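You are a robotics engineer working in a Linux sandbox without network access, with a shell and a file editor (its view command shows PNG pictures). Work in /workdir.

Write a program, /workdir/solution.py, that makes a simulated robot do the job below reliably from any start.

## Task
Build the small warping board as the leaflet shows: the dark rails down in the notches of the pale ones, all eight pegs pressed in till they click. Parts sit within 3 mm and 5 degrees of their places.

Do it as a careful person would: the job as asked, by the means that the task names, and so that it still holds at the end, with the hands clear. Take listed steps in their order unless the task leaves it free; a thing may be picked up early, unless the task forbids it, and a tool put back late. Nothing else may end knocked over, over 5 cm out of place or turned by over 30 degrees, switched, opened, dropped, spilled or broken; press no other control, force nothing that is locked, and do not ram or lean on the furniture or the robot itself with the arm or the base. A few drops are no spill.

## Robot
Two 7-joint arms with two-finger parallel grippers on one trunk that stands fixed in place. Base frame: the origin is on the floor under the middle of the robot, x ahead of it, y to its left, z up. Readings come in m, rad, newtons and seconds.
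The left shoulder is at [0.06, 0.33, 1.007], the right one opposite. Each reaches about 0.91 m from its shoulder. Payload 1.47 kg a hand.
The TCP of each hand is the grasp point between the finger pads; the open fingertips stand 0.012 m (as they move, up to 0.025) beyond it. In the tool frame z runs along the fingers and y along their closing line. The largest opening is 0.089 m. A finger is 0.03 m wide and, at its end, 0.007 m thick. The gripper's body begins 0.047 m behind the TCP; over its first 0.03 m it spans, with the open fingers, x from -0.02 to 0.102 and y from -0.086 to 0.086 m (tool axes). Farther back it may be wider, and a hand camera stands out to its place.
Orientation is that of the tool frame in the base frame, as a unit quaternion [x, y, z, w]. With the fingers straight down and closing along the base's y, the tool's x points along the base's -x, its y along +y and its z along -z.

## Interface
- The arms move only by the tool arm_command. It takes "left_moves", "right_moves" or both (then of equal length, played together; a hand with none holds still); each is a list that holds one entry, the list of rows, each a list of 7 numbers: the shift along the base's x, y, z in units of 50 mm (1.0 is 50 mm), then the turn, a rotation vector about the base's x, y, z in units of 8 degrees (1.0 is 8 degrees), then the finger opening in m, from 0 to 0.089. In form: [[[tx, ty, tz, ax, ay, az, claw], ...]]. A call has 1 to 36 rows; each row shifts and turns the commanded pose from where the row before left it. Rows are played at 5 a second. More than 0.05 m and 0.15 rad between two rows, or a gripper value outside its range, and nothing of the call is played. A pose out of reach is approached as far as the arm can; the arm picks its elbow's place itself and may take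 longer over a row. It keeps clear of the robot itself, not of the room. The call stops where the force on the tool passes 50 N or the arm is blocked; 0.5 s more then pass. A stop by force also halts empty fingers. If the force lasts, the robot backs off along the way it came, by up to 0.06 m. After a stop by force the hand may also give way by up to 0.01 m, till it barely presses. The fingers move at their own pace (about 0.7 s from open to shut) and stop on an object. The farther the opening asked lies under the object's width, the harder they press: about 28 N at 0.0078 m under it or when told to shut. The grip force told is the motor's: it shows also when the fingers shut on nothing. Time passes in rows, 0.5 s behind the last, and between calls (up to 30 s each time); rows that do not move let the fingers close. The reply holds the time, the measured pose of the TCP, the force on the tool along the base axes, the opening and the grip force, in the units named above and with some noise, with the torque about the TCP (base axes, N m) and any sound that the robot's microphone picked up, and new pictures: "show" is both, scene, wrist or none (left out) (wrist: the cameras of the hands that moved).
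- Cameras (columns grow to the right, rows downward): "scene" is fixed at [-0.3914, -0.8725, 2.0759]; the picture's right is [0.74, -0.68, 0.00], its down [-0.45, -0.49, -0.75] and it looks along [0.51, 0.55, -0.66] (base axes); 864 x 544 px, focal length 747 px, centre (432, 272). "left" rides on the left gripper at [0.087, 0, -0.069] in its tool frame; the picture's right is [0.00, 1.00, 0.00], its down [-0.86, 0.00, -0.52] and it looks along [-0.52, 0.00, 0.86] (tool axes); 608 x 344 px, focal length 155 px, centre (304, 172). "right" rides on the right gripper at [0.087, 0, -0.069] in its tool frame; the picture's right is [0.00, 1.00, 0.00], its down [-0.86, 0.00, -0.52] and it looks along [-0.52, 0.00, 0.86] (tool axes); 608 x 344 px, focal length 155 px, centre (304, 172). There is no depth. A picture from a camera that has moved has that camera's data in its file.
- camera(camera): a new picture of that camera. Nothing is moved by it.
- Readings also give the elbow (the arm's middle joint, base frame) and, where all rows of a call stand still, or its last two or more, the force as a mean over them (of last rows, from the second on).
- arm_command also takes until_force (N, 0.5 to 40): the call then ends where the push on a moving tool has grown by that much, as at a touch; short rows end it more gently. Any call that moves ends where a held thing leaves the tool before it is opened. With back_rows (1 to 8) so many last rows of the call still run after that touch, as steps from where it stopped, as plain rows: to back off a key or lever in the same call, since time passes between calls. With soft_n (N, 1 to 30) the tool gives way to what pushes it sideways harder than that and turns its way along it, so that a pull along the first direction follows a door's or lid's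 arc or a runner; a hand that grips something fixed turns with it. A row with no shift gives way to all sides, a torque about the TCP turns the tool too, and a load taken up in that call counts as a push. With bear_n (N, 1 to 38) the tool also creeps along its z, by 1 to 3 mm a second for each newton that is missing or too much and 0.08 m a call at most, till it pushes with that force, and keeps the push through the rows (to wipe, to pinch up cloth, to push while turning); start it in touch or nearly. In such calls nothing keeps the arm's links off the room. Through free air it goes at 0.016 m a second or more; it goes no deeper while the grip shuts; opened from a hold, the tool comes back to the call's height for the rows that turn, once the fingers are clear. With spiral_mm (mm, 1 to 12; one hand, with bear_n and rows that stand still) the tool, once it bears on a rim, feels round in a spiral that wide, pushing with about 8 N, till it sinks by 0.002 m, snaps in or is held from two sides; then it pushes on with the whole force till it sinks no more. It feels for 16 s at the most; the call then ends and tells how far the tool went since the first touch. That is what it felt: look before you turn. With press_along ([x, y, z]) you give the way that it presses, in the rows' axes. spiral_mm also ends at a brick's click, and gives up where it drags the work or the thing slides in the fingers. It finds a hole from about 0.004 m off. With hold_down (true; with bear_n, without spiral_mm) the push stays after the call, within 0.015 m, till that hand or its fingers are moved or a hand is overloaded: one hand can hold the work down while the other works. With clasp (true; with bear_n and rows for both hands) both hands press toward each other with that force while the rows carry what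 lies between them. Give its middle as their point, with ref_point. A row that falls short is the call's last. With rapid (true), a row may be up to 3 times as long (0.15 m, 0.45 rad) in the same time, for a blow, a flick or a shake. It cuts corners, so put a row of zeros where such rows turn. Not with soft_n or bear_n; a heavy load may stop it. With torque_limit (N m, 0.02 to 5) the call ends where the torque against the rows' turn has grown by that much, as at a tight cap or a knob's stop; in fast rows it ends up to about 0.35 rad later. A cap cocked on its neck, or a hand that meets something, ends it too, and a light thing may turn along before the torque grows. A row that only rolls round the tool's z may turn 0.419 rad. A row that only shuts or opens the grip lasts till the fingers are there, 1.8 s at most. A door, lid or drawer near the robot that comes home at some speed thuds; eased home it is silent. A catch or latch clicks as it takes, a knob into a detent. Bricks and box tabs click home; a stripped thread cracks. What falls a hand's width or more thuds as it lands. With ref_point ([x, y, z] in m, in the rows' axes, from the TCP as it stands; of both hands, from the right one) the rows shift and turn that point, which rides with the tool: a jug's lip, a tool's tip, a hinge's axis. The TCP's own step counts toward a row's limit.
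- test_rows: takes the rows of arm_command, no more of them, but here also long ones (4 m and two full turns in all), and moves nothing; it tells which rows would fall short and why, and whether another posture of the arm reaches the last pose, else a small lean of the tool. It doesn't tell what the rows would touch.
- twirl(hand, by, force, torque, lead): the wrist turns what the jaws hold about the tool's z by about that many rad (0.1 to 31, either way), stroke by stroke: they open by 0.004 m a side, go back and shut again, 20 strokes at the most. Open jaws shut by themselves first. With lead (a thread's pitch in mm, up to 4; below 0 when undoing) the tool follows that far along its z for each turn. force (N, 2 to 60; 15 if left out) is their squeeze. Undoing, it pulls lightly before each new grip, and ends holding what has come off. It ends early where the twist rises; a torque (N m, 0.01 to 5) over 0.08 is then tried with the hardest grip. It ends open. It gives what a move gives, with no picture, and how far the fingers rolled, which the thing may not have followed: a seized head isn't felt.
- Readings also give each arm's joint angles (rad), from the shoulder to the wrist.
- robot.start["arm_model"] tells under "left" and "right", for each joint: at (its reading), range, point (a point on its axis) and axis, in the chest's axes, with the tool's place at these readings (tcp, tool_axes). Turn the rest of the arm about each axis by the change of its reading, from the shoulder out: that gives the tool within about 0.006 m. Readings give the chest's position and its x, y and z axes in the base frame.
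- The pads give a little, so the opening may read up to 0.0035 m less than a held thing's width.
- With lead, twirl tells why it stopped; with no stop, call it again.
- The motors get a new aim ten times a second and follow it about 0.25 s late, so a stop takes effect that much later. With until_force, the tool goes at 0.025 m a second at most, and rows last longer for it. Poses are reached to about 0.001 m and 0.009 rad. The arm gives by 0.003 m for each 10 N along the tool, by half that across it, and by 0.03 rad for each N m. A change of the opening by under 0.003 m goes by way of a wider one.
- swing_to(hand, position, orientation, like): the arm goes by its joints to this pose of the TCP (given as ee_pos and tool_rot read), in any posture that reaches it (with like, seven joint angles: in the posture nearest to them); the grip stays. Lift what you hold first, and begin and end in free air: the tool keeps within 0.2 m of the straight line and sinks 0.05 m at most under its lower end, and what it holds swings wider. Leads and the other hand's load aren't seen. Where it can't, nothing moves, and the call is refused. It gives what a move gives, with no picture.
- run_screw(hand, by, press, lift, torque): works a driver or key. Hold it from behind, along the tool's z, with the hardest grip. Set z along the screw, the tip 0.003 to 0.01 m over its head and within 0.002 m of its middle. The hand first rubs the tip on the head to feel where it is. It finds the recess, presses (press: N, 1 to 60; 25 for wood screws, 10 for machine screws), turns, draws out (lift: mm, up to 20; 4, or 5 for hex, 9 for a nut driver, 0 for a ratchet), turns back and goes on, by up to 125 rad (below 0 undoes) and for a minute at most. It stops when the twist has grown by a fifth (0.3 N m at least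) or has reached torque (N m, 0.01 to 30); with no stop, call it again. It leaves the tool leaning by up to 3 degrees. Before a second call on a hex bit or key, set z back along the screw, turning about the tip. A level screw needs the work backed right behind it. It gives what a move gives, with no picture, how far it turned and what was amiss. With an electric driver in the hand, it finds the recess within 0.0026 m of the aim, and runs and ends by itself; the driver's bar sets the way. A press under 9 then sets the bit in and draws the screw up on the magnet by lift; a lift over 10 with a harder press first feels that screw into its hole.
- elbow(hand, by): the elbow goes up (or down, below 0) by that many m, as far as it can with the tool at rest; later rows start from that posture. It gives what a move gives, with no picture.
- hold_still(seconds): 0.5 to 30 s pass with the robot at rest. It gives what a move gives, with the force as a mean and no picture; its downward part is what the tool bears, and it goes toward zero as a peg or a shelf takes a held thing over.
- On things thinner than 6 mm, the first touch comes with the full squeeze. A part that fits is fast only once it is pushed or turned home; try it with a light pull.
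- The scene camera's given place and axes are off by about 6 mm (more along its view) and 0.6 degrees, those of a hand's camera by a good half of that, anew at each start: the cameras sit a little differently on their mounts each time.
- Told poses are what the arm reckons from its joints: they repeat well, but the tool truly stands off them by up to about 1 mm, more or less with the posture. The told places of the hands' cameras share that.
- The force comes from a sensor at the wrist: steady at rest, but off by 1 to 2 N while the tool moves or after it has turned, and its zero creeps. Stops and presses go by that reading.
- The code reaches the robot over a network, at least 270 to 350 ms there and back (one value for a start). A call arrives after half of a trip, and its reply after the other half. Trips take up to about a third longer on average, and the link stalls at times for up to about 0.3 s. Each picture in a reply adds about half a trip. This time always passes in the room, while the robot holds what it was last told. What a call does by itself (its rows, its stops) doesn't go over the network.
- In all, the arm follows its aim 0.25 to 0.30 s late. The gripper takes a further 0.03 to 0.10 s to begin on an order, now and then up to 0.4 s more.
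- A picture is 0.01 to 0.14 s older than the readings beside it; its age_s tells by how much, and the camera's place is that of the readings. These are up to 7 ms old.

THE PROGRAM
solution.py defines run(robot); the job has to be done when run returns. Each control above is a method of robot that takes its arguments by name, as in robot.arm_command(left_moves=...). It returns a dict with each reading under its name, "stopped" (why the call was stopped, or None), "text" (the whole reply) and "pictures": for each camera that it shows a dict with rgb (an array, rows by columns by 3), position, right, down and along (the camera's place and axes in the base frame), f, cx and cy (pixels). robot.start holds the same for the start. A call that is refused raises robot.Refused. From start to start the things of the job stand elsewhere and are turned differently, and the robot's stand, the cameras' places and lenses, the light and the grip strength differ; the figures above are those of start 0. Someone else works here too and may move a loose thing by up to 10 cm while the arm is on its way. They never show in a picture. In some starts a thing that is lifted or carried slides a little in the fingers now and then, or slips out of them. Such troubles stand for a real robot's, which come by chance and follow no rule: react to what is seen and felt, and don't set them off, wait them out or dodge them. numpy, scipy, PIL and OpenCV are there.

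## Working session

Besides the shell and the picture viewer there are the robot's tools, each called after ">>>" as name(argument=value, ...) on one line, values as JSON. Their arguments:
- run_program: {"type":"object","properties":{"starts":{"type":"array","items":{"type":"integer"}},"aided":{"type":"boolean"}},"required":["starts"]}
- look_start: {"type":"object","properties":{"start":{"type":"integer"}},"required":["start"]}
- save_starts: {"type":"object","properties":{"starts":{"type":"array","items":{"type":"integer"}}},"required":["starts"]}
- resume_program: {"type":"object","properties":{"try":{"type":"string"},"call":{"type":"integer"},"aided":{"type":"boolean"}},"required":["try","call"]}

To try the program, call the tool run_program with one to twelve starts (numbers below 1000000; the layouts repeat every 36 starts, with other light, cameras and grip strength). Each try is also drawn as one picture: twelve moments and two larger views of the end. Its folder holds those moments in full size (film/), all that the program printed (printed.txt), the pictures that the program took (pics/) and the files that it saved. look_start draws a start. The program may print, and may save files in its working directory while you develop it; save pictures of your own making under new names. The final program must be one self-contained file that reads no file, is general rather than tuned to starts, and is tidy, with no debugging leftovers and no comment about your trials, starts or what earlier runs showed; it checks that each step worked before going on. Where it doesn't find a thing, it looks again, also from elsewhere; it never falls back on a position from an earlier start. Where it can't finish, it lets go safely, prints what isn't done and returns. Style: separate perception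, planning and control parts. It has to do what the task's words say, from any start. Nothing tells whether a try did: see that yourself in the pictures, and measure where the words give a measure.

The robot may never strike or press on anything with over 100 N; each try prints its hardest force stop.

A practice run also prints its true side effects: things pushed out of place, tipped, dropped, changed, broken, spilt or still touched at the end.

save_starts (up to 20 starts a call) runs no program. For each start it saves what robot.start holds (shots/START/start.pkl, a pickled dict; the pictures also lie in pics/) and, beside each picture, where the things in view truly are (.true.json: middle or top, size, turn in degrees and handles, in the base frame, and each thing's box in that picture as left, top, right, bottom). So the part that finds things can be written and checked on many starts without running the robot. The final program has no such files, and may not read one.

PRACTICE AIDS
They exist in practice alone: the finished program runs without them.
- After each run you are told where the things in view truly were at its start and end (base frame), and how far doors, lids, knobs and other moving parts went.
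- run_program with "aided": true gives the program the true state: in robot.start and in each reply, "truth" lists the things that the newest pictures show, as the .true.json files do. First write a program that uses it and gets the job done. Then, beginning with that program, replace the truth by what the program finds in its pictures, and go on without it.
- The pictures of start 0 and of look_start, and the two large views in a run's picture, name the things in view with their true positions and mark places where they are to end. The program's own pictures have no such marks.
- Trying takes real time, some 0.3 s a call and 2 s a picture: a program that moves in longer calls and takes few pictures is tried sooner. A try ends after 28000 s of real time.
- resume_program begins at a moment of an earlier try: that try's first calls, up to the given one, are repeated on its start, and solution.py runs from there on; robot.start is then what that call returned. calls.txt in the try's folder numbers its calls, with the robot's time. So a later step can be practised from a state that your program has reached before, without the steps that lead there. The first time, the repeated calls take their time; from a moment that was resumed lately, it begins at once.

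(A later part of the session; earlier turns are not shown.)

```bash
cd /workdir/runs && for s in 016*; do echo == $s; grep -h " X \|SEAT\|pales:\|SETBACK" $s/log.txt | grep -B1 -A1 "SEAT\|SETBACK" | cut -c1-200 | cut -d' ' -f3- | grep -v "^X end got \[[^]]* -\?0\.[0-9]\?\s*\]"; done
```

```text
== 016_start12
  pales: shear 0.82 spacing -1.28 -0.18
SEAT False err [0. 0. 0.] dir [ 2.  -2.6  5.5] [-0.9, -0.8, -0.3, 2.5]
X end got [-1.  -0.  12.1] [ 1.9 -2.  -0.1] vis [ 0.3 -0.5  0.2] 0.1 rel[2.7 -0.1 9.9 y0.96] at[2.4 -0.2] rel[2.8 -0.7 14.8 y1.20] at[2.6 -0.9] F [-0.7 -0.6  3.4]
  pales: shear -3.12 spacing -0.97 0.23
SEAT False err [0.2 0.4 0.1] dir [ 2.  -2.6  5.5] [-0.8, -0.6, -0.3, -0.3, 1.0]
X end got [0.4 1.9 6.6] [ 2.7 -2.8  0. ] vis [-0.2  0.2 -0. ] 0.1 rel[0.0 0.0 3.3 y0.07] at[0.5 2.3] rel[-0.2 -4.7 9.8 y0.25] at[0.5 -2.1] F [-0.2 -0.8  0.2]
  pales: shear -4.68 spacing -0.65 0.67
SEAT False err [ 0.5  0.2 -0.2] dir [ 2.  -2.6  5.5] [-0.8, -0.9, -0.5, -0.0, 2.0]
X end got [-0.3  1.7  8. ] [ 2.3 -2.7 -0. ] vis [ 0.1 -0.2  0.2] -0.0 rel[0.2 0.1 4.8 y0.12] at[0.3 1.8] rel[-3.4 -0.1 11.5 y0.26] at[-3.1 1.7] F [ 0.9 -0.6  2.5]
  pales: shear -0.33 spacing -3.86 -2.13
SEAT False err [0.2 0.1 0. ] dir [ 2.  -2.6  5.5] [-0.4, -0.7, -0.4, -0.5, 0.9]
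X end got [-1.2  0.3  6.7] [ 2.3 -2.5 -0.1] vis [ 0.4  0.  -0.1] 0.0 rel[-0.2 -0.1 3.5 y0.06] at[-0.8 0.6] rel[3.6 -0.7 9.9 y2.08] at[3.1 -0.2] F [-0.5  0.6  0.2]
  pales: shear -6.13 spacing -4.24 2.95
SEAT False err [-0.4 -0.1 -0.2] dir [ 2.  -2.6  5.5] [-0.6, -0.9, -0.5, -0.4, 1.8]
X end got [ 1.9 -2.7  6.9] [ 1.5 -1.9  0. ] vis [ 0.1 -0.2 -0.2] -0.5 rel[-0.1 -0.0 3.7 y0.49] at[2.1 -2.9] rel[0.9 -0.2 9.7 y1.00] at[3.3 -2.8] F [-1.2 -0.7  2.3]
  pales: shear -1.36 spacing -0.76 3.79
SEAT False err [0. 0. 0.] dir [ 3.  -3.9  5.5] [-0.7, -0.8, 1.4, 0.7]
X end got [ 1.9 -1.9 11. ] [ 2.2 -1.5  0.2] vis [-0.   0.1 -0.1] 1.3 rel[-5.9 -0.1 10.6 y0.97] at[-4.0 -1.5] rel[2.3 -0.8 11.0 y1.39] at[4.2 -2.0] F [ 0.1 -0.9 -0.2]
  pales: shear -4.06 spacing 5.41 8.56
SEAT False err [ 0.  -0.1 -0.3] dir [ 3.  -3.9  5.5] [-0.7, -0.9, 1.8, 0.2]
X end got [-0.2 -0.3 10.2] [ 2.1 -2.5 -0.1] vis [0.5 0.  0.3] 2.3 rel[-11.2 0.0 10.3 y0.25] at[-10.9 0.1] rel[-0.2 1.5 10.7 y-0.31] at[0.1 1.6] F [-0.1  0.1  0.4]
SEAT False err [ 0.  -0.1  0.5] dir [ 3.  -3.9  5.5] [-0.7, -0.9, 1.1, 0.2]
X end got [ 0.4 -0.4 10.9] [ 2.4 -1.9  0.1] vis [ 0.2 -0.1 -0.2] 1.9 rel[-11.3 -0.3 10.7 y0.66] at[-10.7 -0.4] rel[5.6 -0.3 10.8 y0.18] at[6.2 -0.3] F [ 0.1 -0.8 -0.6]
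SEAT False err [-1.4 -0.9 -0.1] dir [ 3.  -3.9  5.5] [-0.6, -0.9, -0.5, -0.7]
X end got [-1.5 -1.9 11.4] [ 2.  -1.9  0.2] vis [0.4 0.2 0.4] 1.1 rel[-11.4 0.2 10.8 y0.19] at[-12.4 -1.4] rel[8.6 0.0 12.9 y-0.05] at[7.6 -1.0] F [-0.2  0.4 -0.9]
SEAT False err [0.1 0.1 0.8] dir [ 3.  -3.9  5.5] [-0.4, -0.8, -0.1, -0.5]
X end got [-0.7 -0.6 11.6] [ 1.8 -2.2 -0.4] vis [ 0.2  0.1 -0.1] 1.3 rel[-14.8 -0.1 10.2 y-0.19] at[-15.1 0.4] rel[9.8 0.0 12.7 y0.05] at[9.4 -0.7] F [-0.1  0.2 -0.9]
SEAT False err [0. 0. 0.] dir [ 2.  -2.6  5.5] [-1.0, -0.5, 1.0]
X end got [-0.5 -0.4 15.8] [ 2.2 -2.3 -0.3] vis [-0.2  0.3 -0.7] -0.3 rel[-16.7 -0.1 11.2 y0.18] at[-16.9 0.9] rel[13.3 -2.3 18.8 y0.80] at[13.3 -2.4] F [-0.3  0.5  0.2]
SEAT False err [-0.2  1.   0.3] dir [ 2.  -2.6  5.5] [-0.9, -0.7, 2.7]
X end got [-1.4  2.1 15.1] [ 2.1 -2.7  0.3] vis [0.1 0.1 0.3] -0.0 rel[-17.4 -0.4 11.2 y-0.23] at[-18.1 1.8] rel[15.7 -4.9 19.2 y0.07] at[15.3 -1.6] F [-0.3 -0.1  0.7]
SEAT False err [-0.3 -0.8  0.1] dir [ 2.  -2.6  5.5] [-0.9, -0.6, 1.7, 1.4]
X end got [-0.4 -1.7 10.4] [ 2.  -2.7 -0.1] vis [ 0.4 -0.2 -0.1] 2.4 rel[-22.3 0.1 9.8 y0.05] at[-22.2 -1.1] rel[15.9 -0.0 10.8 y0.09] at[16.0 -2.0] F [-0.2  0.8  0.5]
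SEAT False err [-0.6 -0.3 -0. ] dir [ 2.  -2.6  5.5] [-0.9, -0.3, 1.2, 0.0]
X end got [ 1.3 -2.6 10.3] [ 2.3 -2.4 -0.2] vis [-0.1  0.2  0.1] 2.0 rel[-26.1 0.7 9.8 y0.54] at[-24.8 -0.8] rel[16.4 -0.2 11.0 y0.06] at[17.7 -2.7] F [-0.2 -0.2  1.7]
SETBACK a pale rail is not where it was
  pales: shear -0.12 spacing -0.23 -0.18
--
  pales: shear -0.23 spacing -0.35 -0.07
SEAT False err [0. 0. 0.] dir [ 2.  -2.6  5.5] [-0.8, -0.6, 1.6, 0.1]
X end got [-1.1  0.3 13.5] [ 2.2 -1.9  0.1] vis [-0.4 -0.  -1.3] -0.1 rel[2.9 -0.6 9.7 y0.79] at[1.8 -0.2] rel[-0.1 -3.1 14.7 y-0.24] at[-1.1 -1.9] F [ 0.  -0.7 -0.2]
  pales: shear -3.07 spacing 1.51 -1.93
SEAT False err [-0.  0.  0.] dir [ 2.  -2.6  5.5] [-0.8, -0.5, -0.8, 0.9]
X end got [-0.7  1.1 12.1] [ 2.2 -2.1  0.1] vis [ 0.4  0.3 -0.3] 0.4 rel[2.8 -0.9 9.8 y1.86] at[2.8 0.7] rel[-0.2 -4.6 13.6 y-0.38] at[-0.1 -2.5] F [-0.2 -0.4  0. ]
  pales: shear -2.69 spacing 5.94 -2.32
SEAT False err [0.3 0.4 0.1] dir [ 2.  -2.6  5.5] [-0.7, -0.6, -0.7, 2.1, 1.3]
X end got [-0.3  1.7  9.7] [ 2.4 -2.2 -0.1] vis [0.2 0.  0.2] 1.4 rel[0.2 -4.5 8.8 y0.14] at[0.4 -2.4] rel[-0.1 -5.8 10.6 y-0.74] at[0.1 -3.5] F [ 0.4 -0.6  0.5]
  pales: shear 0.71 spacing 3.58 0.31
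SEAT False err [ 0.4 -0.3  0.4] dir [ 2.  -2.6  5.5] [-0.9, -0.5, -0.8, 0.2]
X end got [ 1.7 -2.  10.6] [ 2.4 -1.7 -0.2] vis [ 0.4 -0.   0.4] 1.0 rel[0.1 -4.4 9.9 y0.83] at[2.2 -5.9] rel[-1.9 -0.3 11.8 y0.19] at[0.3 -1.9] F [ 0.2 -0.6  0. ]
  pales: shear 6.59 spacing 1.23 -0.69
SEAT False err [ 0.5 -0.  -0.5] dir [ 2.  -2.6  5.5] [-0.2, -0.8, -0.6, 0.6]
X end got [-0.1  1.4  9.3] [ 2.4 -2.2  0. ] vis [ 0.3 -0.3  0.2] 2.2 rel[0.2 -3.6 9.3 y0.10] at[0.4 -2.1] rel[0.4 -2.1 9.4 y0.26] at[0.6 -0.6] F [ 0.2 -0.6  0.4]
  pales: shear 1.01 spacing -0.53 0.51
SEAT True err [0. 0. 0.] dir [ 3.  -3.9  5.5] [-0.6, -0.9, -0.8, 2.2, -0.5, 3.0]
X end got [ 1.6 -0.4  1.7] [-0.3 -0.8 -0.4] vis [-0.   0.1  1.4] 1.9 rel[-0.0 0.5 4.4 y0.12] at[1.4 0.3] rel[0.1 0.1 1.8 y0.07] at[1.6 -0.3] F [-0.2 -0.2 -0.9]
  pales: shear -0.47 spacing 0.42 1.28
SEAT False err [-0.5 -0.6  0.1] dir [ 3.  -3.9  5.5] [-0.8, -0.8, -0.5, 1.2]
X end got [ 1.  -3.1 10.3] [ 2.6 -2.4  0.1] vis [ 0.1 -0.2  0.5] 2.3 rel[-0.7 8.1 11.0 y0.47] at[0.3 5.2] rel[3.7 -0.7 10.9 y1.51] at[4.8 -3.3] F [-0.4  0.9  0.6]
  pales: shear -11.60 spacing -0.87 5.19
SEAT False err [ 0.1  0.4 -0.7] dir [ 3.  -3.9  5.5] [-0.7, -0.3, -0.1, -0.8, 2.6]
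X end got [-1.1  1.4  7.2] [ 2.2 -2.7 -0. ] vis [-0.2  0.7 -0.4] 0.2 rel[-0.3 0.3 3.6 y-0.43] at[-1.3 2.6] rel[-0.1 -6.1 9.8 y-0.23] at[-1.0 -3.7] F [-1.  -0.5  2.6]
  pales: shear -4.79 spacing -0.54 0.37
SEAT False err [ 0.6 -0.1 -0.3] dir [ 3.  -3.9  5.5] [-0.9, -0.1, -0.6, -0.5, 2.5]
X end got [-1.3  2.8  7.8] [ 2.4 -2.4  0.3] vis [ 0.2  0.1 -0.5] 0.4 rel[-0.3 -0.2 4.8 y-0.31] at[-1.2 2.6] rel[-0.1 -4.6 9.5 y-0.43] at[-0.9 -0.9] F [-0.6 -0.5  2.7]
  pales: shear -0.68 spacing 0.90 0.42
SEAT False err [ 0.1  0.4 -0.1] dir [ 3.  -3.9  5.5] [-0.7, -0.6, -0.8, 0.6]
X end got [ 2.  -2.1 11.5] [ 2.1 -1.9 -0.1] vis [ 0.6  0.5 -1. ] 0.4 rel[3.1 -0.7 8.6 y2.07] at[5.9 -1.8] rel[-3.5 -0.4 12.3 y0.60] at[-0.7 -1.6] F [ 0.5 -1.   0.4]
  pales: shear -0.34 spacing 0.06 -7.13
SEAT False err [0. 0. 0.] dir [ 2.  -2.6  5.5] [-0.8, -0.8, -0.7, 0.7]
X end got [-0.2  0.5 12.4] [ 2.4 -2.3  0.1] vis [-0.3  0.5 -0.7] 0.1 rel[2.3 -0.2 9.1 y0.60] at[2.2 1.0] rel[-4.7 -0.5 14.2 y-0.74] at[-4.8 1.2] F [-0.2  1.2  0.3]
  pales: shear 1.68 spacing -2.35 -6.21
SEAT False err [-0.1 -0.2  0.3] dir [ 2.  -2.6  5.5] [-0.7, -0.9, -0.6, 0.7]
X end got [ 0.8 -1.8 12. ] [ 2.3 -2.1 -0.1] vis [ 0.3  0.5 -0.4] 0.6 rel[2.6 -0.9 9.6 y1.18] at[3.9 -1.7] rel[-4.5 -0.4 13.3 y0.30] at[-3.0 -1.3] F [ 0.2 -0.9  0.8]
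  pales: shear 0.56 spacing -2.27 -7.73
SEAT False err [-0.8 -0.6  0.4] dir [ 2.  -2.6  5.5] [-1.0, -0.4, -0.6, 0.9]
X end got [-1.9  0.4 11.2] [ 2.4 -2.   0.3] vis [-0.   0.1  0.1] 1.0 rel[4.3 -0.8 10.2 y0.63] at[2.6 -0.1] rel[-4.0 -0.6 12.5 y-0.44] at[-5.7 0.6] F [ 0.1 -0.8 -0.4]
  pales: shear 1.08 spacing -3.97 -7.88
SEAT False err [-0.3 -0.   0.2] dir [ 2.  -2.6  5.5] [-0.8, -0.6, -0.7, 0.5, 3.5]
X end got [-1.1  0.9  9. ] [ 2.2 -2.9 -0.1] vis [ 0.7  0.1 -1.1] 0.0 rel[-0.3 -0.7 4.3 y-0.11] at[-0.4 0.7] rel[-6.0 -0.3 11.1 y0.03] at[-6.0 0.8] F [-0.4 -1.   3.1]
  pales: shear 0.57 spacing -5.98 -6.04
SEAT False err [ 0.4  0.1 -0. ] dir [ 2.  -2.6  5.5] [-0.6, 2.2, -0.7, 0.6]
X end got [-0.   0.3 11.5] [ 2.2 -1.6  0. ] vis [ 0.5  0.3 -0.9] 0.3 rel[3.8 -0.6 9.0 y0.76] at[4.5 0.5] rel[-4.3 -0.2 12.2 y0.25] at[-3.6 0.8] F [-0.5  0.9  0.2]
  pales: shear -0.37 spacing -6.15 -7.60
SEAT False err [0. 0. 0.] dir [ 4.  -5.2  5.5] [-0.8, -0.7, -0.8, -0.6, -0.7, -0.2, 0.8]
X end got [ 2.3 -2.8 12.4] [ 2.2 -2.1 -0. ] vis [ 0.3  0.3 -0.9] -0.1 rel[3.8 -1.3 8.8 y2.36] at[6.9 -3.3] rel[-9.0 -0.4 14.0 y0.70] at[-5.8 -2.5] F [ 0.  -1.3  0.4]
  pales: shear 0.54 spacing -4.47 -13.23
SEAT False err [ 0.5 -1.1 -0.1] dir [ 4.  -5.2  5.5] [-0.8, -0.8, -0.7, -0.8, -0.7, -0.5, 0.5]
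X end got [ 1.6 -2.3 11.8] [ 2.3 -2.1 -0.1] vis [ 0.2  0.5 -0.7] 0.1 rel[4.0 -0.6 8.8 y0.98] at[6.1 -1.9] rel[-10.6 -0.2 13.2 y0.36] at[-8.5 -1.5] F [-0.3  0.9  0.1]
SEAT False err [-0.7  0.2 -0.3] dir [ 4.  -5.2  5.5] [-0.7, 0.2]
X end got [-1.   0.6 21.6] [ 2.2 -2.4  0.3] vis [ 0.3 -0.1  0.2] 1.1 rel[8.1 -1.9 20.3 y0.12] at[7.9 -0.9] rel[-7.2 -2.5 23.3 y-0.68] at[-7.4 -0.7] F [-0.1 -0.1 -0.6]
SEAT False err [-0.1  0.3  0.5] dir [ 4.  -5.2  5.5] [-0.8, -0.8, -0.7, -0.6, -0.9, -0.6, 0.9]
X end got [ 1.4 -1.5 12.1] [ 2.4 -2.1 -0.1] vis [ 0.2  0.5 -0.7] 0.4 rel[1.5 -0.2 9.3 y0.91] at[3.4 -0.9] rel[-15.4 -0.1 13.1 y0.19] at[-13.4 -0.6] F [0.1 1.1 0.7]
SEAT False err [-0.4 -0.8  0.7] dir [ 4.  -5.2  5.5] [-0.6, -0.1, -0.7, -0.8, -0.7, -0.4, 1.1]
X end got [-2.6  2.1 12.3] [ 2.3 -2.3  0.1] vis [-0.4  0.4 -0.6] -0.1 rel[6.5 -0.3 9.0 y0.27] at[4.0 2.4] rel[-12.0 -0.7 14.3 y-0.62] at[-14.4 2.5] F [ 0.2 -1.6  1.1]
SETBACK a dark rail does not go down into its place
  pales: shear -0.47 spacing 0.40 0.39
--
  pales: shear -0.33 spacing 0.33 0.75
SEAT False err [0. 0. 0.] dir [ 2.  -2.6  5.5] [-0.7, -0.5, -0.6, 2.5]
X end got [ 1.6 -0.4  9.9] [ 2.1 -2.6  0.1] vis [-0.1  0.   0.4] 2.3 rel[-4.0 -0.6 9.9 y0.27] at[-2.5 -1.0] rel[1.5 -0.7 10.7 y0.89] at[3.0 -0.4] F [ 0.1 -0.5  0.5]
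  pales: shear -2.63 spacing 2.60 6.30
SEAT False err [-0.3  0.1 -0.1] dir [ 2.  -2.6  5.5] [-0.9, -0.7, -0.6, 1.5]
X end got [-2.   2.  12.1] [ 2.5 -1.9 -0. ] vis [ 0.9  0.3 -0.3] 0.7 rel[2.8 -0.9 10.3 y1.24] at[2.0 1.7] rel[3.7 -0.8 13.4 y0.49] at[2.9 2.3] F [-0.4 -0.2  1.3]
  pales: shear -0.05 spacing 4.00 0.84
SEAT False err [ 0.   0.  -0.3] dir [ 2.  -2.6  5.5] [-0.7, -0.5, -0.7, 2.0, 0.4]
X end got [ 0.2 -1.   9.8] [ 1.9 -2.5  0. ] vis [ 0.  -0.2  0.2] 2.2 rel[-4.2 -0.1 9.7 y0.27] at[-4.0 -1.1] rel[-0.3 4.2 10.5 y-0.07] at[-0.1 3.4] F [-0.1  0.1  0.5]
  pales: shear 4.18 spacing 5.49 4.33
SEAT False err [-0.5  0.3  0.6] dir [ 2.  -2.6  5.5] [-0.6, -0.7, -0.6, -0.1]
X end got [-0.6  0.7 11.7] [ 2.5 -2.1 -0.3] vis [ 0.6 -0.  -1. ] 0.3 rel[-0.4 -7.6 8.2 y0.40] at[-0.2 -6.1] rel[-0.2 -0.5 12.9 y-0.30] at[0.1 0.2] F [-0.1 -0.  -0.6]
  pales: shear 7.85 spacing 3.32 0.14
SEAT False err [-1.2  0.3  1. ] dir [ 2.  -2.6  5.5] [-0.9, 2.6, -0.6, -0.5, 0.5]
X end got [-0.2 -0.6  9.2] [ 2.3 -2.5 -0.2] vis [0.3 0.  0.3] 1.5 rel[-0.3 -3.1 8.2 y0.28] at[-0.1 -3.4] rel[1.0 -0.2 10.7 y0.30] at[1.3 -0.3] F [-0.2  0.6  0.3]
  pales: shear 1.58 spacing 1.75 2.06
SEAT False err [0. 0. 0.] dir [ 3.  -3.9  5.5] [-0.7, -0.8, -0.1, 1.0]
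X end got [ 0.7 -2.1 12. ] [ 1.9 -2.2 -0.3] vis [ 0.3  0.5 -0.1] 0.6 rel[7.1 0.0 10.1 y0.76] at[8.4 -0.9] rel[2.0 -0.3 14.0 y1.04] at[3.4 -2.0] F [-0.5  0.7  0.3]
  pales: shear -2.83 spacing -6.51 -5.24
SEAT False err [-0.6  0.3 -0.3] dir [ 3.  -3.9  5.5] [-0.7, -0.9, -0.4, -0.7, 3.7]
X end got [ 1.6 -0.5  6.9] [ 2.5 -3.1  0.2] vis [ 0.4 -0.2 -0.2] 0.6 rel[-0.2 -0.4 3.6 y0.15] at[2.0 -1.1] rel[0.2 -5.2 9.6 y0.78] at[2.6 -5.3] F [ 0.1 -0.7  0.6]
  pales: shear -5.08 spacing -1.74 0.51
SEAT False err [-0.2  0.3 -0.2] dir [ 3.  -3.9  5.5] [-0.3, -0.8, -0.7, 2.3, -0.8]
X end got [-0.9  1.1  9.4] [ 2.5 -2.2  0.2] vis [ 0.3  0.6 -0.4] 0.7 rel[-0.4 -0.3 7.1 y-0.11] at[-0.7 1.4] rel[-0.2 -7.5 10.6 y-0.30] at[-0.5 -5.0] F [-0.2  0.1 -1. ]
  pales: shear -7.09 spacing 1.06 2.65
SEAT False err [-0.1 -0.4 -0.1] dir [ 3.  -3.9  5.5] [-0.9, -0.5, -0.9, 0.6]
X end got [ 0.7 -2.3 12.4] [ 2.2 -2.1 -0.3] vis [ 0.2  0.3 -0.2] 0.4 rel[5.8 -0.1 10.3 y0.91] at[7.1 -1.3] rel[2.2 -0.5 14.3 y1.36] at[3.5 -2.7] F [-0.2  0.1  0.3]
  pales: shear -3.65 spacing -6.01 -3.56
SEAT False err [ 0.  -0.6 -0.4] dir [ 3.  -3.9  5.5] [-0.7, -0.2, -0.6, 0.8]
X end got [ 1.  -1.1 11.5] [ 2.5 -2.1  0.2] vis [ 0.1  0.1 -0.3] 0.7 rel[1.8 -0.5 9.5 y1.02] at[3.1 -1.5] rel[-0.2 -0.1 12.9 y0.72] at[1.2 -0.2] F [ 0.5 -0.4  0.2]
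  pales: shear -1.70 spacing -0.71 -3.00
SEAT False err [0. 0. 0.] dir [ 2.  -2.6  5.5] [-0.8, -0.7, -0.9, -0.3, 0.9]
X end got [0.9 0.4 8.1] [ 2.6 -2.8  0.4] vis [ 0.2 -0.1 -0.2] -0.1 rel[-0.1 -0.1 4.3 y0.28] at[1.2 -0.1] rel[-1.5 -0.2 11.5 y0.51] at[0.1 1.1] F [-0.2 -0.5  0.3]
  pales: shear -0.48 spacing -2.41 0.35
SEAT False err [-0.  -0.   0.2] dir [ 2.  -2.6  5.5] [-0.7, -0.7, -0.4, -0.4, 2.0]
X end got [ 2.  -3.2  8.2] [ 0.9 -1.3  0. ] vis [-0.1  0.4 -0.5] -0.6 rel[-0.2 0.6 5.3 y0.42] at[1.9 -2.0] rel[2.9 -0.4 10.1 y2.20] at[5.1 -3.1] F [1.3 0.7 3.2]
  pales: shear -3.24 spacing -4.63 5.91
SEAT False err [-0.1  0.2  0.1] dir [ 2.  -2.6  5.5] [-0.8, -0.3, -0.3, 0.8]
X end got [ 0.   0.2 10.4] [ 2.2 -2.5 -0.2] vis [0.  0.  0.5] 2.4 rel[-5.5 0.6 10.7 y0.10] at[-5.4 1.3] rel[4.2 -0.7 11.0 y2.08] at[4.3 -0.1] F [-0.1 -0.9  0.5]
  pales: shear -5.69 spacing 1.27 9.05
SEAT False err [ 0.4 -0.3 -0.4] dir [ 2.  -2.6  5.5] [-0.6, -0.6, 2.2, 0.7]
X end got [-0.7  1.2 10.4] [ 2.2 -2.4 -0.3] vis [ 0.2 -0.1  1.2] 2.8 rel[-4.8 0.9 12.1 y0.49] at[-5.3 2.7] rel[4.7 -0.5 11.1 y1.01] at[4.2 0.9] F [-0.4 -0.6  1.8]
  pales: shear -3.26 spacing 6.86 9.39
SEAT False err [-0.2  0.8 -0.5] dir [ 2.  -2.6  5.5] [-0.8, -0.5, 1.7, 1.7]
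X end got [ 1.5 -0.3 10.3] [ 2.1 -2.5  0. ] vis [ 0.3 -0.2  1.1] 2.7 rel[-8.4 0.5 11.8 y0.21] at[-6.6 0.3] rel[2.8 -0.3 11.1 y0.27] at[4.5 -0.3] F [ 0.1 -0.1  0.3]
  pales: shear -0.90 spacing 9.62 11.25
SEAT False err [0. 0. 0.] dir [ 4.  -5.2  5.5] [-0.9, -0.6, -0.7, -0.1, -0.6, 0.4, 0.7, 3.2]
X end got [ 1.9 -0.8  9.5] [ 0.1 -0.8 -0.1] vis [-0.4  0.4  2. ] 1.3 rel[-7.0 0.5 12.3 y-0.12] at[-5.6 0.2] rel[2.7 -0.3 10.8 y0.48] at[4.1 -0.8] F [-0.6 -2.5  6.7]
SEAT False err [-1.1 -0.   0.4] dir [ 4.  -5.2  5.5] [-1.0, -0.7, -0.6, -0.3, -0.6, 0.7, 0.1, -0.7]
X end got [ 1.3 -2.6 10.6] [-0.  -1.4 -0.6] vis [0.1 0.3 1.8] 1.8 rel[-8.5 1.4 13.0 y0.67] at[-7.1 -0.1] rel[5.7 0.4 11.8 y0.46] at[7.1 -2.6] F [-0.   0.4 -1. ]
SEAT False err [-0.3  0.1  0.3] dir [ 4.  -5.2  5.5] [-0.7, -0.6, -1.0, -0.8, -0.5, 0.5, 0.1, 2.8]
X end got [ 0.8 -0.1  9.9] [-0.2 -0.8 -0.4] vis [ 0.2 -0.1  2.4] 1.0 rel[-11.3 -0.3 12.5 y0.55] at[-10.3 0.0] rel[9.4 0.7 12.0 y0.18] at[10.3 -0.0] F [-0.  -0.4  0.2]
SEAT False err [ 1.   0.1 -0.2] dir [ 4.  -5.2  5.5] [-0.2, -0.7, -0.7, -0.8, -0.6, 0.5, 1.1]
X end got [ 1.9  0.9 10.5] [ 2.4 -2.6  0.2] vis [0.6 0.1 0.5] 2.7 rel[-14.8 -0.7 11.1 y-0.40] at[-12.3 0.2] rel[8.1 -0.4 10.7 y0.48] at[10.6 1.7] F [ 0.2 -1.2  0.3]
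SEAT False err [-0.   0.1 -0. ] dir [ 4.  -5.2  5.5] [-0.9, -0.7, -0.9, -0.5, -0.3, 0.5, 2.3]
X end got [ 3.8 -4.5 10.2] [ 2.5 -2.5  0.1] vis [0.3 0.3 1. ] 2.6 rel[-18.5 4.8 11.4 y-0.63] at[-14.4 0.5] rel[12.4 -0.2 11.1 y0.82] at[16.5 -3.6] F [-0.1  0.1  0.3]
SETBACK a dark rail does not go down into its place
< truncated lines 157-979 >
...19.1 10.7 y-0.16] at[-0.2 -20.3] F [-0.3  0.6  2.8]
  pales: shear -38.16 spacing 0.13 -1.47
SETBACK a pale rail is not where it was
  pales: shear -0.56 spacing -0.74 0.43
--
  pales: shear -0.95 spacing -0.64 0.82
SEAT False err [0. 0. 0.] dir [ 2.  -2.6  5.5] [-0.9, -0.6, -0.4, -0.8, 0.5]
X end got [ 1.8 -1.1  9.1] [ 0.5 -0.9 -0.2] vis [ 0.2 -0.1  1.1] 0.2 rel[-0.3 0.8 9.4 y0.35] at[1.9 -0.2] rel[0.6 -1.7 11.0 y1.16] at[2.7 -3.0] F [-0.2 -0.1  0.2]
  pales: shear -3.60 spacing -2.83 0.84
SEAT False err [ 0.6 -0.5 -0.9] dir [ 2.  -2.6  5.5] [-0.9, -0.4, 2.8]
X end got [-0.2 -1.2 12.9] [ 2.1 -1.9 -0. ] vis [-0.   0.3 -0.6] -0.4 rel[1.8 -0.1 9.6 y0.69] at[1.9 -0.4] rel[-2.4 -0.1 15.2 y0.29] at[-2.1 -0.6] F [-0.5  0.9 -0.1]
  pales: shear -0.75 spacing -2.97 -3.95
SEAT False err [-0.6 -0.2 -0.5] dir [ 2.  -2.6  5.5] [-0.7, -0.6, -0.5, 1.3, 1.1]
X end got [ 0.3 -1.2  9.1] [ 2.2 -2.2  0.2] vis [ 0.2  0.4 -1.4] -1.2 rel[-0.5 -0.4 3.3 y0.04] at[0.3 -1.3] rel[-4.4 -0.2 11.7 y0.17] at[-3.3 -0.3] F [-0.5  0.1  0.6]
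  pales: shear 1.21 spacing -4.37 -2.48
SEAT False err [ 0.4 -0.4  0.4] dir [ 2.  -2.6  5.5] [-0.8, -0.4, -0.5, -0.5, 0.3]
X end got [-0.   0.5  7.1] [ 2.4 -2.5  0.1] vis [ 0.  -0.1 -0.3] -0.2 rel[-0.4 -0.4 3.3 y-0.12] at[-0.2 0.2] rel[2.7 -1.2 10.3 y2.47] at[3.1 -0.3] F [ 0.1 -1.   0. ]
  pales: shear -6.77 spacing -7.32 2.98
SEAT False err [-0.1  0.  -0.1] dir [ 2.  -2.6  5.5] [-0.8, -0.6, 0.9, -0.2, 0.9]
X end got [-1.2  1.8  7.8] [ 2.4 -2.3  0.1] vis [ 0.4  0.4 -0.3] 0.2 rel[-0.3 -0.2 5.0 y-0.36] at[-0.8 2.3] rel[-0.4 -4.9 9.9 y-0.19] at[-0.8 -2.4] F [-0.2  0.5  0.5]
  pales: shear -3.34 spacing -0.49 0.57
SEAT False err [0. 0. 0.] dir [ 3.  -3.9  5.5] [-0.9, -0.7, -0.5, -0.6]
X end got [ 1.7 -2.2 12. ] [ 2.2 -2.4 -0.1] vis [0.1 0.5 0.8] 0.9 rel[0.2 -0.4 10.9 y1.90] at[2.2 -1.7] rel[-0.8 4.4 14.7 y0.83] at[1.2 3.2] F [-0.3 -0.  -0.9]
  pales: shear 2.43 spacing 3.40 -1.82
SEAT False err [ 0.2 -0.2  0.4] dir [ 3.  -3.9  5.5] [-0.4, -1.2, -0.4, -0.9]
X end got [ 2.3 -3.4 11.5] [ 1.9 -2.2 -0. ] vis [-0.   0.1  0.6] 1.3 rel[0.7 2.6 11.0 y2.57] at[3.2 -0.3] rel[2.6 -1.1 13.2 y1.55] at[5.1 -4.1] F [-0.1 -0.4 -0.9]
  pales: shear -3.60 spacing 5.93 1.57
SEAT False err [0.1 0.2 0.6] dir [ 3.  -3.9  5.5] [-0.6, -1.1, -0.7, 0.8]
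X end got [ 0.2 -1.8 12.2] [ 2.  -2.2 -0. ] vis [0.  0.3 0.2] 0.5 rel[3.2 -0.5 10.4 y1.95] at[3.7 -1.6] rel[2.0 -0.3 14.6 y0.56] at[2.6 -1.4] F [-0.3  0.6  0.1]
  pales: shear -1.71 spacing 4.31 -1.18
SEAT False err [ 0.9  0.1 -0.1] dir [ 3.  -3.9  5.5] [-1.0, -0.9, -0.1, 0.5]
X end got [-0.3  1.2 12.3] [ 2.  -2.2 -0.1] vis [ 0.4  0.3 -1.1] -0.5 rel[2.3 -0.3 7.9 y2.21] at[2.9 1.9] rel[-4.4 -0.5 14.5 y-0.59] at[-3.6 1.2] F [-0.3  0.9  0. ]
  pales: shear 1.25 spacing 2.93 -5.93
SEAT False err [ 0.3  0.  -0.4] dir [ 3.  -3.9  5.5] [-0.8, -0.6, 0.5, 0.0]
X end got [-1.1  0.  12.3] [ 2.1 -2.1 -0.4] vis [-0.1  0.3 -0.6] 0.2 rel[2.4 -1.0 9.4 y2.37] at[1.4 0.3] rel[4.5 -0.7 14.3 y1.76] at[3.7 -0.5] F [-0.6  0.8 -0.2]
  pales: shear -4.52 spacing 4.87 2.48
SEAT False err [0. 0. 0.] dir [ 2.  -2.6  5.5] [-0.9, -0.6, -0.6, 2.5, 2.7]
X end got [ 1.  -1.3  9.1] [ 2.4 -2.2 -0.1] vis [-0.4  0.3  1.7] 1.9 rel[2.5 3.1 10.5 y2.42] at[3.2 2.8] rel[-0.4 1.8 11.4 y0.14] at[0.3 1.2] F [-1.3  0.3  3. ]
  pales: shear 1.98 spacing 5.79 -2.31
SEAT False err [-0.3 -0.3  0.4] dir [ 2.  -2.6  5.5] [-0.8, -0.5, 1.1, -0.5, 2.5]
X end got [-0.8  0.3  6.9] [ 2.1 -3.   0.3] vis [-0.1  0.2  0.9] 1.4 rel[1.8 0.0 5.7 y0.73] at[1.1 0.3] rel[2.9 -0.6 9.9 y0.60] at[2.3 0.5] F [ 0.7 -0.4  2.5]
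  pales: shear -1.90 spacing -0.13 3.99
SEAT False err [ 0.4  0.2 -0.2] dir [ 2.  -2.6  5.5] [-0.7, -0.7, 1.1, 0.9]
X end got [-1.2  2.1  9.7] [ 2.4 -2.2 -0.2] vis [0.3 0.  0.8] 2.4 rel[-1.1 -2.1 10.6 y-0.61] at[-2.0 0.3] rel[0.1 0.6 10.3 y-0.24] at[-0.9 3.2] F [-0.1  0.   1.7]
  pales: shear 2.33 spacing 5.49 5.93
SEAT False err [0.4 1.1 0.4] dir [ 2.  -2.6  5.5] [0.8, 2.2, 1.0]
X end got [ 0.1  1.6 18.4] [ 2.3 -1.9  0.1] vis [-0.3 -0.2  0.8] 1.5 rel[-2.8 -3.4 18.6 y-0.06] at[-3.0 -1.2] rel[3.2 -3.1 19.5 y0.06] at[3.0 -0.9] F [-0.4  0.3  0.7]
  pales: shear 0.42 spacing 5.89 6.72
SEAT False err [ 0.  -0.2 -0.3] dir [ 2.  -2.6  5.5] [-0.6, -0.7, 1.4, 0.7]
X end got [0.2 0.3 9.8] [ 2.1 -2.6 -0.1] vis [ 0.6 -0.1  1.4] 3.1 rel[-4.1 -1.1 11.8 y-0.03] at[-3.4 -0.3] rel[2.4 -0.6 10.5 y0.46] at[3.1 -0.0] F [ 0.1 -0.2  0.5]
  pales: shear -1.43 spacing 9.80 11.02
SEAT False err [0. 0. 0.] dir [ 4.  -5.2  5.5] [-0.4, -0.5, -0.8, -0.4, -0.1, 0.1, 0.4, -0.4]
X end got [ 3.6 -2.6 10.3] [ 0.8 -1.6 -0.5] vis [0.  0.1 0.1] 1.4 rel[-9.2 2.1 10.1 y0.37] at[-5.5 0.5] rel[1.0 -0.1 10.6 y0.98] at[4.6 -3.1] F [-0.1  0.7 -0.6]
  pales: shear -2.77 spacing 7.50 9.79
SETBACK a pale rail is not where it was
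  pales: shear 0.35 spacing -0.27 0.13
--
  pales: shear 0.73 spacing -0.27 -0.18
SEAT False err [0. 0. 0.] dir [ 2.  -2.6  5.5] [-0.8, -0.5, -0.2, 0.6]
X end got [-1.4  0.4 12.6] [ 2.4 -1.7 -0. ] vis [ 0.5 -0.1 -0.1] 0.3 rel[4.3 -0.8 10.8 y1.75] at[3.7 0.0] rel[3.3 -0.8 14.2 y1.10] at[2.8 0.1] F [-0.1 -0.9  0.1]
  pales: shear -2.43 spacing 1.57 -0.60
SEAT False err [0.1 0.9 0. ] dir [ 2.  -2.6  5.5] [-0.6, -0.4, 0.3, 0.0]
X end got [-0.4  2.4 11.9] [ 2.4 -1.7  0.4] vis [-0.  -0.   0.2] 0.8 rel[3.5 -1.3 11.1 y2.10] at[3.2 1.3] rel[0.1 0.2 13.2 y-0.33] at[-0.1 3.5] F [-0.  -0.1 -0.6]
  pales: shear 3.02 spacing 6.19 -2.13
SEAT False err [0.9 0.  0.6] dir [ 2.  -2.6  5.5] [-0.8, -0.1, 0.1, 1.4, 0.6]
X end got [-0.4  0.3  9. ] [ 2.  -2.3  0.1] vis [ 0.8 -0.1  1.3] 2.0 rel[-5.3 -0.4 9.9 y0.21] at[-4.8 -0.1] rel[-3.6 -0.6 10.6 y-1.02] at[-3.2 0.3] F [-0.1 -0.2  0.2]
  pales: shear 2.11 spacing 6.10 1.71
SEAT False err [-0.2  0.1  0. ] dir [ 2.  -2.6  5.5] [-0.7, -0.4, -0.8, 1.1]
X end got [-1.5  0.7 11.9] [ 2.3 -2.  -0.1] vis [-0.1 -0.2  0.2] -0.1 rel[1.7 -0.4 9.6 y1.22] at[0.5 1.0] rel[-0.5 1.7 14.8 y-0.73] at[-1.6 2.5] F [-0.8  0.5  0.6]
  pales: shear 6.15 spacing 5.11 -0.97
SEAT False err [-0.1  0.1  0.2] dir [ 2.  -2.6  5.5] [-0.7, -0.6, -0.6, -0.1]
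X end got [ 0.3 -0.5 12.1] [ 2.  -2.1 -0.3] vis [ 0.1  0.1 -0.1] -0.3 rel[2.7 -0.6 9.1 y2.62] at[3.6 -0.4] rel[-1.0 1.5 15.0 y0.31] at[0.1 1.3] F [-0.3  0.1 -0.7]
  pales: shear 1.99 spacing 5.71 -3.56
SEAT False err [0. 0. 0.] dir [ 3.  -3.9  5.5] [-0.6, -0.9, -0.8, 0.9]
X end got [-0.7  0.1 12. ] [ 1.9 -2.2 -0.2] vis [ 0.1 -0.5 -0.1] -0.1 rel[3.0 -0.6 9.1 y2.39] at[2.8 -0.3] rel[3.0 -0.3 15.0 y1.17] at[2.9 -0.5] F [-0.4  0.8 -0.2]
  pales: shear -2.43 spacing 5.13 0.22
SEAT False err [-0.  -0.8  0.1] dir [ 3.  -3.9  5.5] [0.1, -1.0, -0.7, 1.4]
X end got [ 0.7 -1.3 11.9] [ 2.2 -2.2  0.3] vis [ 0.1 -0.  -0.2] 0.0 rel[1.9 -1.0 9.0 y2.48] at[3.1 -2.2] rel[-0.4 2.8 14.6 y-0.06] at[0.9 2.3] F [ 0.5 -0.9  0.8]
  pales: shear 2.71 spacing 8.28 -3.41
SEAT False err [0.1 0.1 0.2] dir [ 3.  -3.9  5.5] [-0.7, -0.4, -0.4, 1.6, 2.2]
X end got [-1.9  3.4  7.2] [ 2.5 -2.4 -0.2] vis [0.3 0.1 0.7] 1.0 rel[-0.8 0.1 6.1 y-0.65] at[-2.2 4.1] rel[-0.4 -3.6 9.5 y-0.31] at[-1.7 0.1] F [ 0.3 -0.1  2.8]
  pales: shear -1.63 spacing 0.13 -0.29
SEAT False err [-0.1  0.3  0.4] dir [ 3.  -3.9  5.5] [-0.8, -0.7, -0.7, 1.7, 0.2]
X end got [ 1.7 -0.7  7.5] [ 2.1 -2.7  0. ] vis [ 0.1 -0.1  0.5] 0.6 rel[-0.3 -0.2 5.4 y0.12] at[1.6 -0.8] rel[1.6 -0.8 10.6 y2.19] at[3.6 -1.0] F [ 0.1 -1.1 -0. ]
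  pales: shear -4.91 spacing -6.50 4.44
SEAT False err [ 1.3 -0.   0.4] dir [ 3.  -3.9  5.5] [-0.8, -0.7, -0.4, 0.4, 0.3]
X end got [-0.9  2.8  8.9] [ 2.2 -2.   0.2] vis [0.3 0.1 0.7] 2.0 rel[-7.5 0.3 9.7 y-0.33] at[-8.0 3.0] rel[-0.1 -7.2 9.3 y0.34] at[-0.6 -3.5] F [0.3 0.  0.4]
  pales: shear -6.80 spacing 5.70 8.66
SEAT False err [0. 0. 0.] dir [ 2.  -2.6  5.5] [-0.9, -0.5, 1.0, 2.4, 0.9]
X end got [-0.8  1.2  9.2] [ 2.1 -2.8  0. ] vis [ 0.5 -0.1  1.3] 3.0 rel[-4.1 0.6 10.8 y1.10] at[-4.5 2.0] rel[6.1 -0.6 10.3 y0.99] at[5.7 0.8] F [-0.  -1.   0.3]
SEAT False err [-0.1 -0.4 -0.5] dir [ 2.  -2.6  5.5] [-0.7, -0.7, 2.8]
X end got [-1.4  1.1 15.2] [ 2.3 -2.7  0.2] vis [ 0.   0.4 -0.6] -0.1 rel[-5.3 0.4 10.8 y0.41] at[-6.1 2.3] rel[6.5 -4.1 18.4 y0.12] at[5.9 -1.8] F [-0.  -0.7  2.6]
SEAT False err [0.6 0.1 0.1] dir [ 2.  -2.6  5.5] [-0.8, -0.6, 4.0]
X end got [ 0.2 -0.3 15.2] [ 2.  -2.4 -0.4] vis [ 0.   0.1 -0.2] -0.3 rel[-9.9 0.5 11.2 y0.10] at[-9.0 1.2] rel[4.9 -2.0 18.7 y0.23] at[6.0 -2.0] F [-0.8 -0.1  0.8]
SEAT False err [ 0.3 -1.1  0.1] dir [ 2.  -2.6  5.5] [-0.7, -0.6, 1.2, 2.1]
X end got [ 1.4 -1.   9.8] [ 2.4 -2.4  0.3] vis [ 0.8 -0.   1.1] 2.9 rel[-11.9 0.0 11.5 y0.05] at[-9.8 -1.2] rel[7.3 -0.5 10.2 y0.35] at[9.5 -0.5] F [-0.1 -0.3  0.1]
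SEAT False err [-0.7  1.1 -0.6] dir [ 2.  -2.6  5.5] [-0.9, -0.7, 1.0, 0.8]
X end got [-1.7  3.  10. ] [ 2.4 -2.6 -0.3] vis [-0.1  0.   1.2] 2.8 rel[-8.1 -3.3 11.4 y0.04] at[-9.9 0.6] rel[10.2 -0.3 10.9 y0.09] at[8.4 2.9] F [-0.1  0.1  0.5]
SEAT False err [0. 0. 0.] dir [ 4.  -5.2  5.5] [-0.8, -0.7, -0.4, 0.2, 1.2]
X end got [ 1.6 -2.4 16.7] [ 2.3 -2.4  0. ] vis [ 0.3  0.  -0.8] 0.1 rel[-14.0 2.6 12.6 y-0.07] at[-11.5 0.5] rel[10.0 -3.3 19.1 y0.15] at[12.7 -4.7] F [-0.4 -0.3  1.7]
SEAT False err [-0.6  0.6 -0.4] dir [ 4.  -5.2  5.5] [-0.8, -0.8, -0.8, 0.1, 0.3, 0.2, -0.2]
X end got [ 1.2 -0.9 10.1] [ 2.4 -2.6 -0. ] vis [-0.  -0.2  0.7] 2.5 rel[-16.1 3.3 10.7 y-0.19] at[-14.9 2.5] rel[12.0 -0.3 10.9 y0.41] at[13.2 -0.9] F [-0.5  0.9  1.4]
SETBACK a pale rail is not where it was
  pales: shear -0.34 spacing -0.09 -0.00
--
  pales: shear -0.63 spacing 0.16 0.56
SEAT False err [0. 0. 0.] dir [ 2.  -2.6  5.5] [-0.8, -0.6, -0.1, 0.8]
X end got [ 0.4 -0.8 13.1] [ 2.2 -2.2 -0.1] vis [-0.3  0.   0. ] 0.1 rel[0.5 -0.3 10.5 y0.48] at[1.0 -0.7] rel[-0.6 0.3 15.7 y0.47] at[0.1 0.1] F [-0.8  0.5  0.6]
  pales: shear -0.53 spacing -0.93 -0.56
SEAT False err [ 0.3  0.1 -0.5] dir [ 2.  -2.6  5.5] [-0.7, -0.8, 1.9, 0.8]
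X end got [-0.5  0.3 12.4] [ 2.1 -1.9 -0.2] vis [-0.4 -0.   0.1] 0.5 rel[3.0 -0.7 10.8 y2.00] at[2.4 0.2] rel[3.4 -0.9 14.4 y1.41] at[2.9 -0.4] F [-0.2 -0.4  0.1]
  pales: shear -3.87 spacing 2.72 1.06
SEAT True err [ 0.8 -0.6 -0.3] dir [ 2.  -2.6  5.5] [-0.7, -0.8, -0.8, -0.2, -0.7]
  pales: shear 0.45 spacing 0.22 -0.38
SEAT False err [ 0.4 -0.5  0.4] dir [ 2.  -2.6  5.5] [-0.9, -0.6, -0.7, -0.1, 2.3]
X end got [-0.8  0.8  7.5] [ 2.5 -2.8 -0.2] vis [ 0.3  0.  -0.2] 1.3 rel[-0.3 -0.7 5.3 y-0.22] at[-0.7 0.4] rel[-0.1 -3.2 9.2 y-0.05] at[-0.4 -2.0] F [-0.3 -0.7  2.5]
  pales: shear -1.40 spacing -0.01 0.40
SEAT False err [-0.8  0.8  0.9] dir [ 2.  -2.6  5.5] [-0.8, -0.7, -0.0, 0.5]
X end got [-0.3  0.4 10.2] [ 2.  -2.2 -0.1] vis [-0.2 -0.1  0.3] 2.0 rel[-4.4 -0.1 10.3 y-0.05] at[-4.9 0.8] rel[2.2 -0.4 10.8 y0.95] at[1.7 -0.1] F [-0.4  0.9  0.1]
  pales: shear -2.22 spacing 2.84 6.83
SEAT False err [0. 0. 0.] dir [ 3.  -3.9  5.5] [-1.0, -0.8, -0.3, 1.4]
X end got [ 1.6 -2.5 12.3] [ 2.3 -2.2 -0.2] vis [ 0.4 -0.2 -0.3] 0.4 rel[7.8 -0.5 10.0 y1.55] at[10.2 -2.6] rel[-0.4 0.1 14.3 y0.44] at[2.1 -2.3] F [ 0.  -0.   1.7]
  pales: shear -0.08 spacing -3.77 -8.16
SEAT False err [ 0.   0.7 -0.6] dir [ 3.  -3.9  5.5] [0.0, -0.9, 0.2, 1.1]
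X end got [ 1.2 -1.1 12.5] [ 2.3 -2.2 -0.2] vis [ 0.1 -0.1 -0.7] -0.1 rel[3.1 -0.8 9.0 y1.67] at[4.8 -1.3] rel[-7.0 -0.0 14.5 y0.42] at[-5.1 -1.1] F [-0.5  0.9  1.8]
  pales: shear -0.24 spacing -4.87 -10.14
SEAT False err [-0.6 -0.3 -0.2] dir [ 3.  -3.9  5.5] [-0.1, -0.7, -0.1, 1.2]
X end got [ 1.5 -2.6 12.6] [ 2.3 -2.4  0. ] vis [-0.3  0.1 -0.2] -0.1 rel[3.3 -0.6 9.4 y1.15] at[5.0 -2.6] rel[-7.9 -0.1 15.1 y0.47] at[-6.1 -2.0] F [-0.7  0.7  1.9]
  pales: shear -0.00 spacing -8.07 -11.54
SEAT False err [ 0.1 -0.6  0.2] dir [ 3.  -3.9  5.5] [-0.6, -0.7, -0.2, 0.2]
X end got [-0.4  0.8 13.8] [ 2.5 -2.5  0.5] vis [-0.4  0.  -1.4] -0.8 rel[3.2 -0.5 8.4 y0.38] at[3.0 0.2] rel[-7.6 -0.4 16.1 y-0.33] at[-7.6 1.6] F [-0.4  1.   0.5]
  pales: shear 0.09 spacing -8.99 -9.48
SEAT False err [0.6 0.5 0. ] dir [ 3.  -3.9  5.5] [-0.1, -1.1, 0.0, 0.5]
X end got [ 1.2 -0.4 13.2] [ 2.  -2.2 -0.1] vis [-0.1  0.1 -1. ] -0.5 rel[2.7 -0.2 9.0 y1.04] at[4.2 -0.1] rel[-8.2 -0.1 15.2 y0.07] at[-6.5 0.2] F [-0.4  0.7 -0.3]
  pales: shear 0.43 spacing -6.87 -11.13
SEAT False err [0. 0. 0.] dir [ 2.  -2.6  5.5] [-0.7, -0.7, -0.5, 0.9]
X end got [-0.1 -0.7 12.7] [ 2.1 -2.1 -0. ] vis [-0.2 -0.3 -1. ] -0.9 rel[6.0 -0.5 8.2 y0.76] at[6.2 -1.0] rel[-6.2 -0.2 15.1 y0.31] at[-5.9 -0.9] F [-0.5 -0.1  0.2]
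SEAT False err [-0.5  0.4 -0. ] dir [ 2.  -2.6  5.5] [-0.6, -0.6, -0.4, 1.4]
X end got [-1.   0.6 12.2] [ 2.  -2.   0.1] vis [-0.1 -0.2 -0.6] -0.6 rel[4.4 -0.3 8.5 y0.23] at[3.8 0.3] rel[-7.1 -0.4 14.6 y-0.05] at[-7.6 0.5] F [-0.5 -1.1  2.1]
SEAT False err [ 0.2 -0.5  0.1] dir [ 2.  -2.6  5.5] [-0.1, 1.2]
X end got [-0.8  0.5 22.1] [ 2.3 -2.3  0.5] vis [0.3 0.  0.3] 0.7 rel[5.9 -3.3 20.5 y-0.27] at[6.0 -2.6] rel[-6.2 -2.1 24.2 y-0.66] at[-6.0 -0.0] F [ 0.1 -0.7  0.9]
SEAT False err [-0.6 -0.3 -0.3] dir [ 2.  -2.6  5.5] [-0.1, -0.4, 0.0, 0.8]
X end got [-1.2 -0.6 12.9] [ 1.9 -1.9 -0.5] vis [ 0.2  0.2 -0.9] -0.8 rel[4.9 -0.2 8.8 y0.37] at[4.3 0.2] rel[-7.0 -0.3 15.0 y0.30] at[-7.4 -0.8] F [ 0.2 -0.8  0.5]
SEAT False err [0.5 0.7 0.3] dir [ 2.  -2.6  5.5] [-0.8, -0.7, -0.6, 0.7]
X end got [ 0.2  0.8 12.5] [ 2.1 -2.2 -0.2] vis [ 0.1 -0.2 -1. ] -1.0 rel[3.2 -0.0 7.7 y0.13] at[4.0 1.1] rel[-9.5 -0.1 15.0 y0.14] at[-8.4 0.7] F [0.  0.8 0.2]
SEAT False err [0. 0. 0.] dir [ 4.  -5.2  5.5] [-0.4, -0.7, -0.5, -0.6, -0.3, 0.5]
X end got [-2.9  3.5 13.8] [ 2.3 -2.2  0.2] vis [-0.1  0.3 -1.2] -1.3 rel[3.3 -0.6 8.5 y0.34] at[1.0 3.4] rel[-8.5 -0.6 16.4 y-0.52] at[-10.6 4.2] F [ 0.1 -1.1  0.2]
  pales: shear -0.47 spacing -9.22 -10.74
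SEAT False err [-0.   0.1 -0.3] dir [ 4.  -5.2  5.5] [-0.8, -0.7, -0.5, 2.2, 2.9]
X end got [-2.2  2.8 17. ] [ 2.3 -2.9  0.2] vis [-0.3  0.  -1.7] -1.4 rel[4.6 -0.1 10.2 y0.42] at[3.2 3.0] rel[-2.3 -8.0 20.4 y0.40] at[-3.4 -4.2] F [-0.8 -1.5  3. ]
  pales: shear -5.39 spacing -7.22 -6.58
SEAT False err [ 0.5  0.5 -0.2] dir [ 4.  -5.2  5.5] [-0.7, -0.7, -0.6, -0.7, -0.5, 0.7, 2.1, 1.8]
X end got [ 3.5 -3.7 10.2] [ 0.4 -0.7 -0.3] vis [-0.   0.3 -0.6] -0.2 rel[-0.2 0.5 8.5 y0.73] at[3.4 -2.4] rel[-13.1 0.2 10.6 y0.99] at[-9.4 -3.4] F [-0.8  0.2  1.3]
SEAT False err [-0.1  0.9  0.1] dir [ 4.  -5.2  5.5] [-0.7, -0.7, -0.5, -0.6, -0.4, 0.3]
X end got [ 2.  -1.3 14.2] [ 2.1 -2.4 -0.2] vis [-0.6  0.1 -1.5] -1.4 rel[1.0 -0.4 8.0 y0.55] at[3.1 -0.8] rel[-10.9 -0.1 16.8 y0.67] at[-8.5 -1.0] F [-0.   0.4  0.5]
SEAT False err [0.2 0.9 0.3] dir [ 4.  -5.2  5.5] [-0.7, -0.7, -0.6, -0.6, -0.5, 2.3, 1.2]
X end got [ 2.5 -2.7 13.3] [ 2.3 -2.2 -0. ] vis [ 0.1 -0.1 -1.6] -0.9 rel[2.8 -0.6 7.9 y1.34] at[6.0 -2.8] rel[-11.9 -0.1 14.9 y0.52] at[-8.5 -2.5] F [-0.6  0.9  0.6]
SETBACK a dark rail does not go down into its place
  pales: shear 0.54 spacing -9.96 -15.51
--
  pales: shear 0.37 spacing 0.22 -0.29
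SETBACK the right arm does not reach its goal
  pales: shear 0.14 spacing 0.35 -0.28
--
  pales: shear 0.19 spacing 0.45 -0.21
SETBACK the right arm does not reach its goal
```

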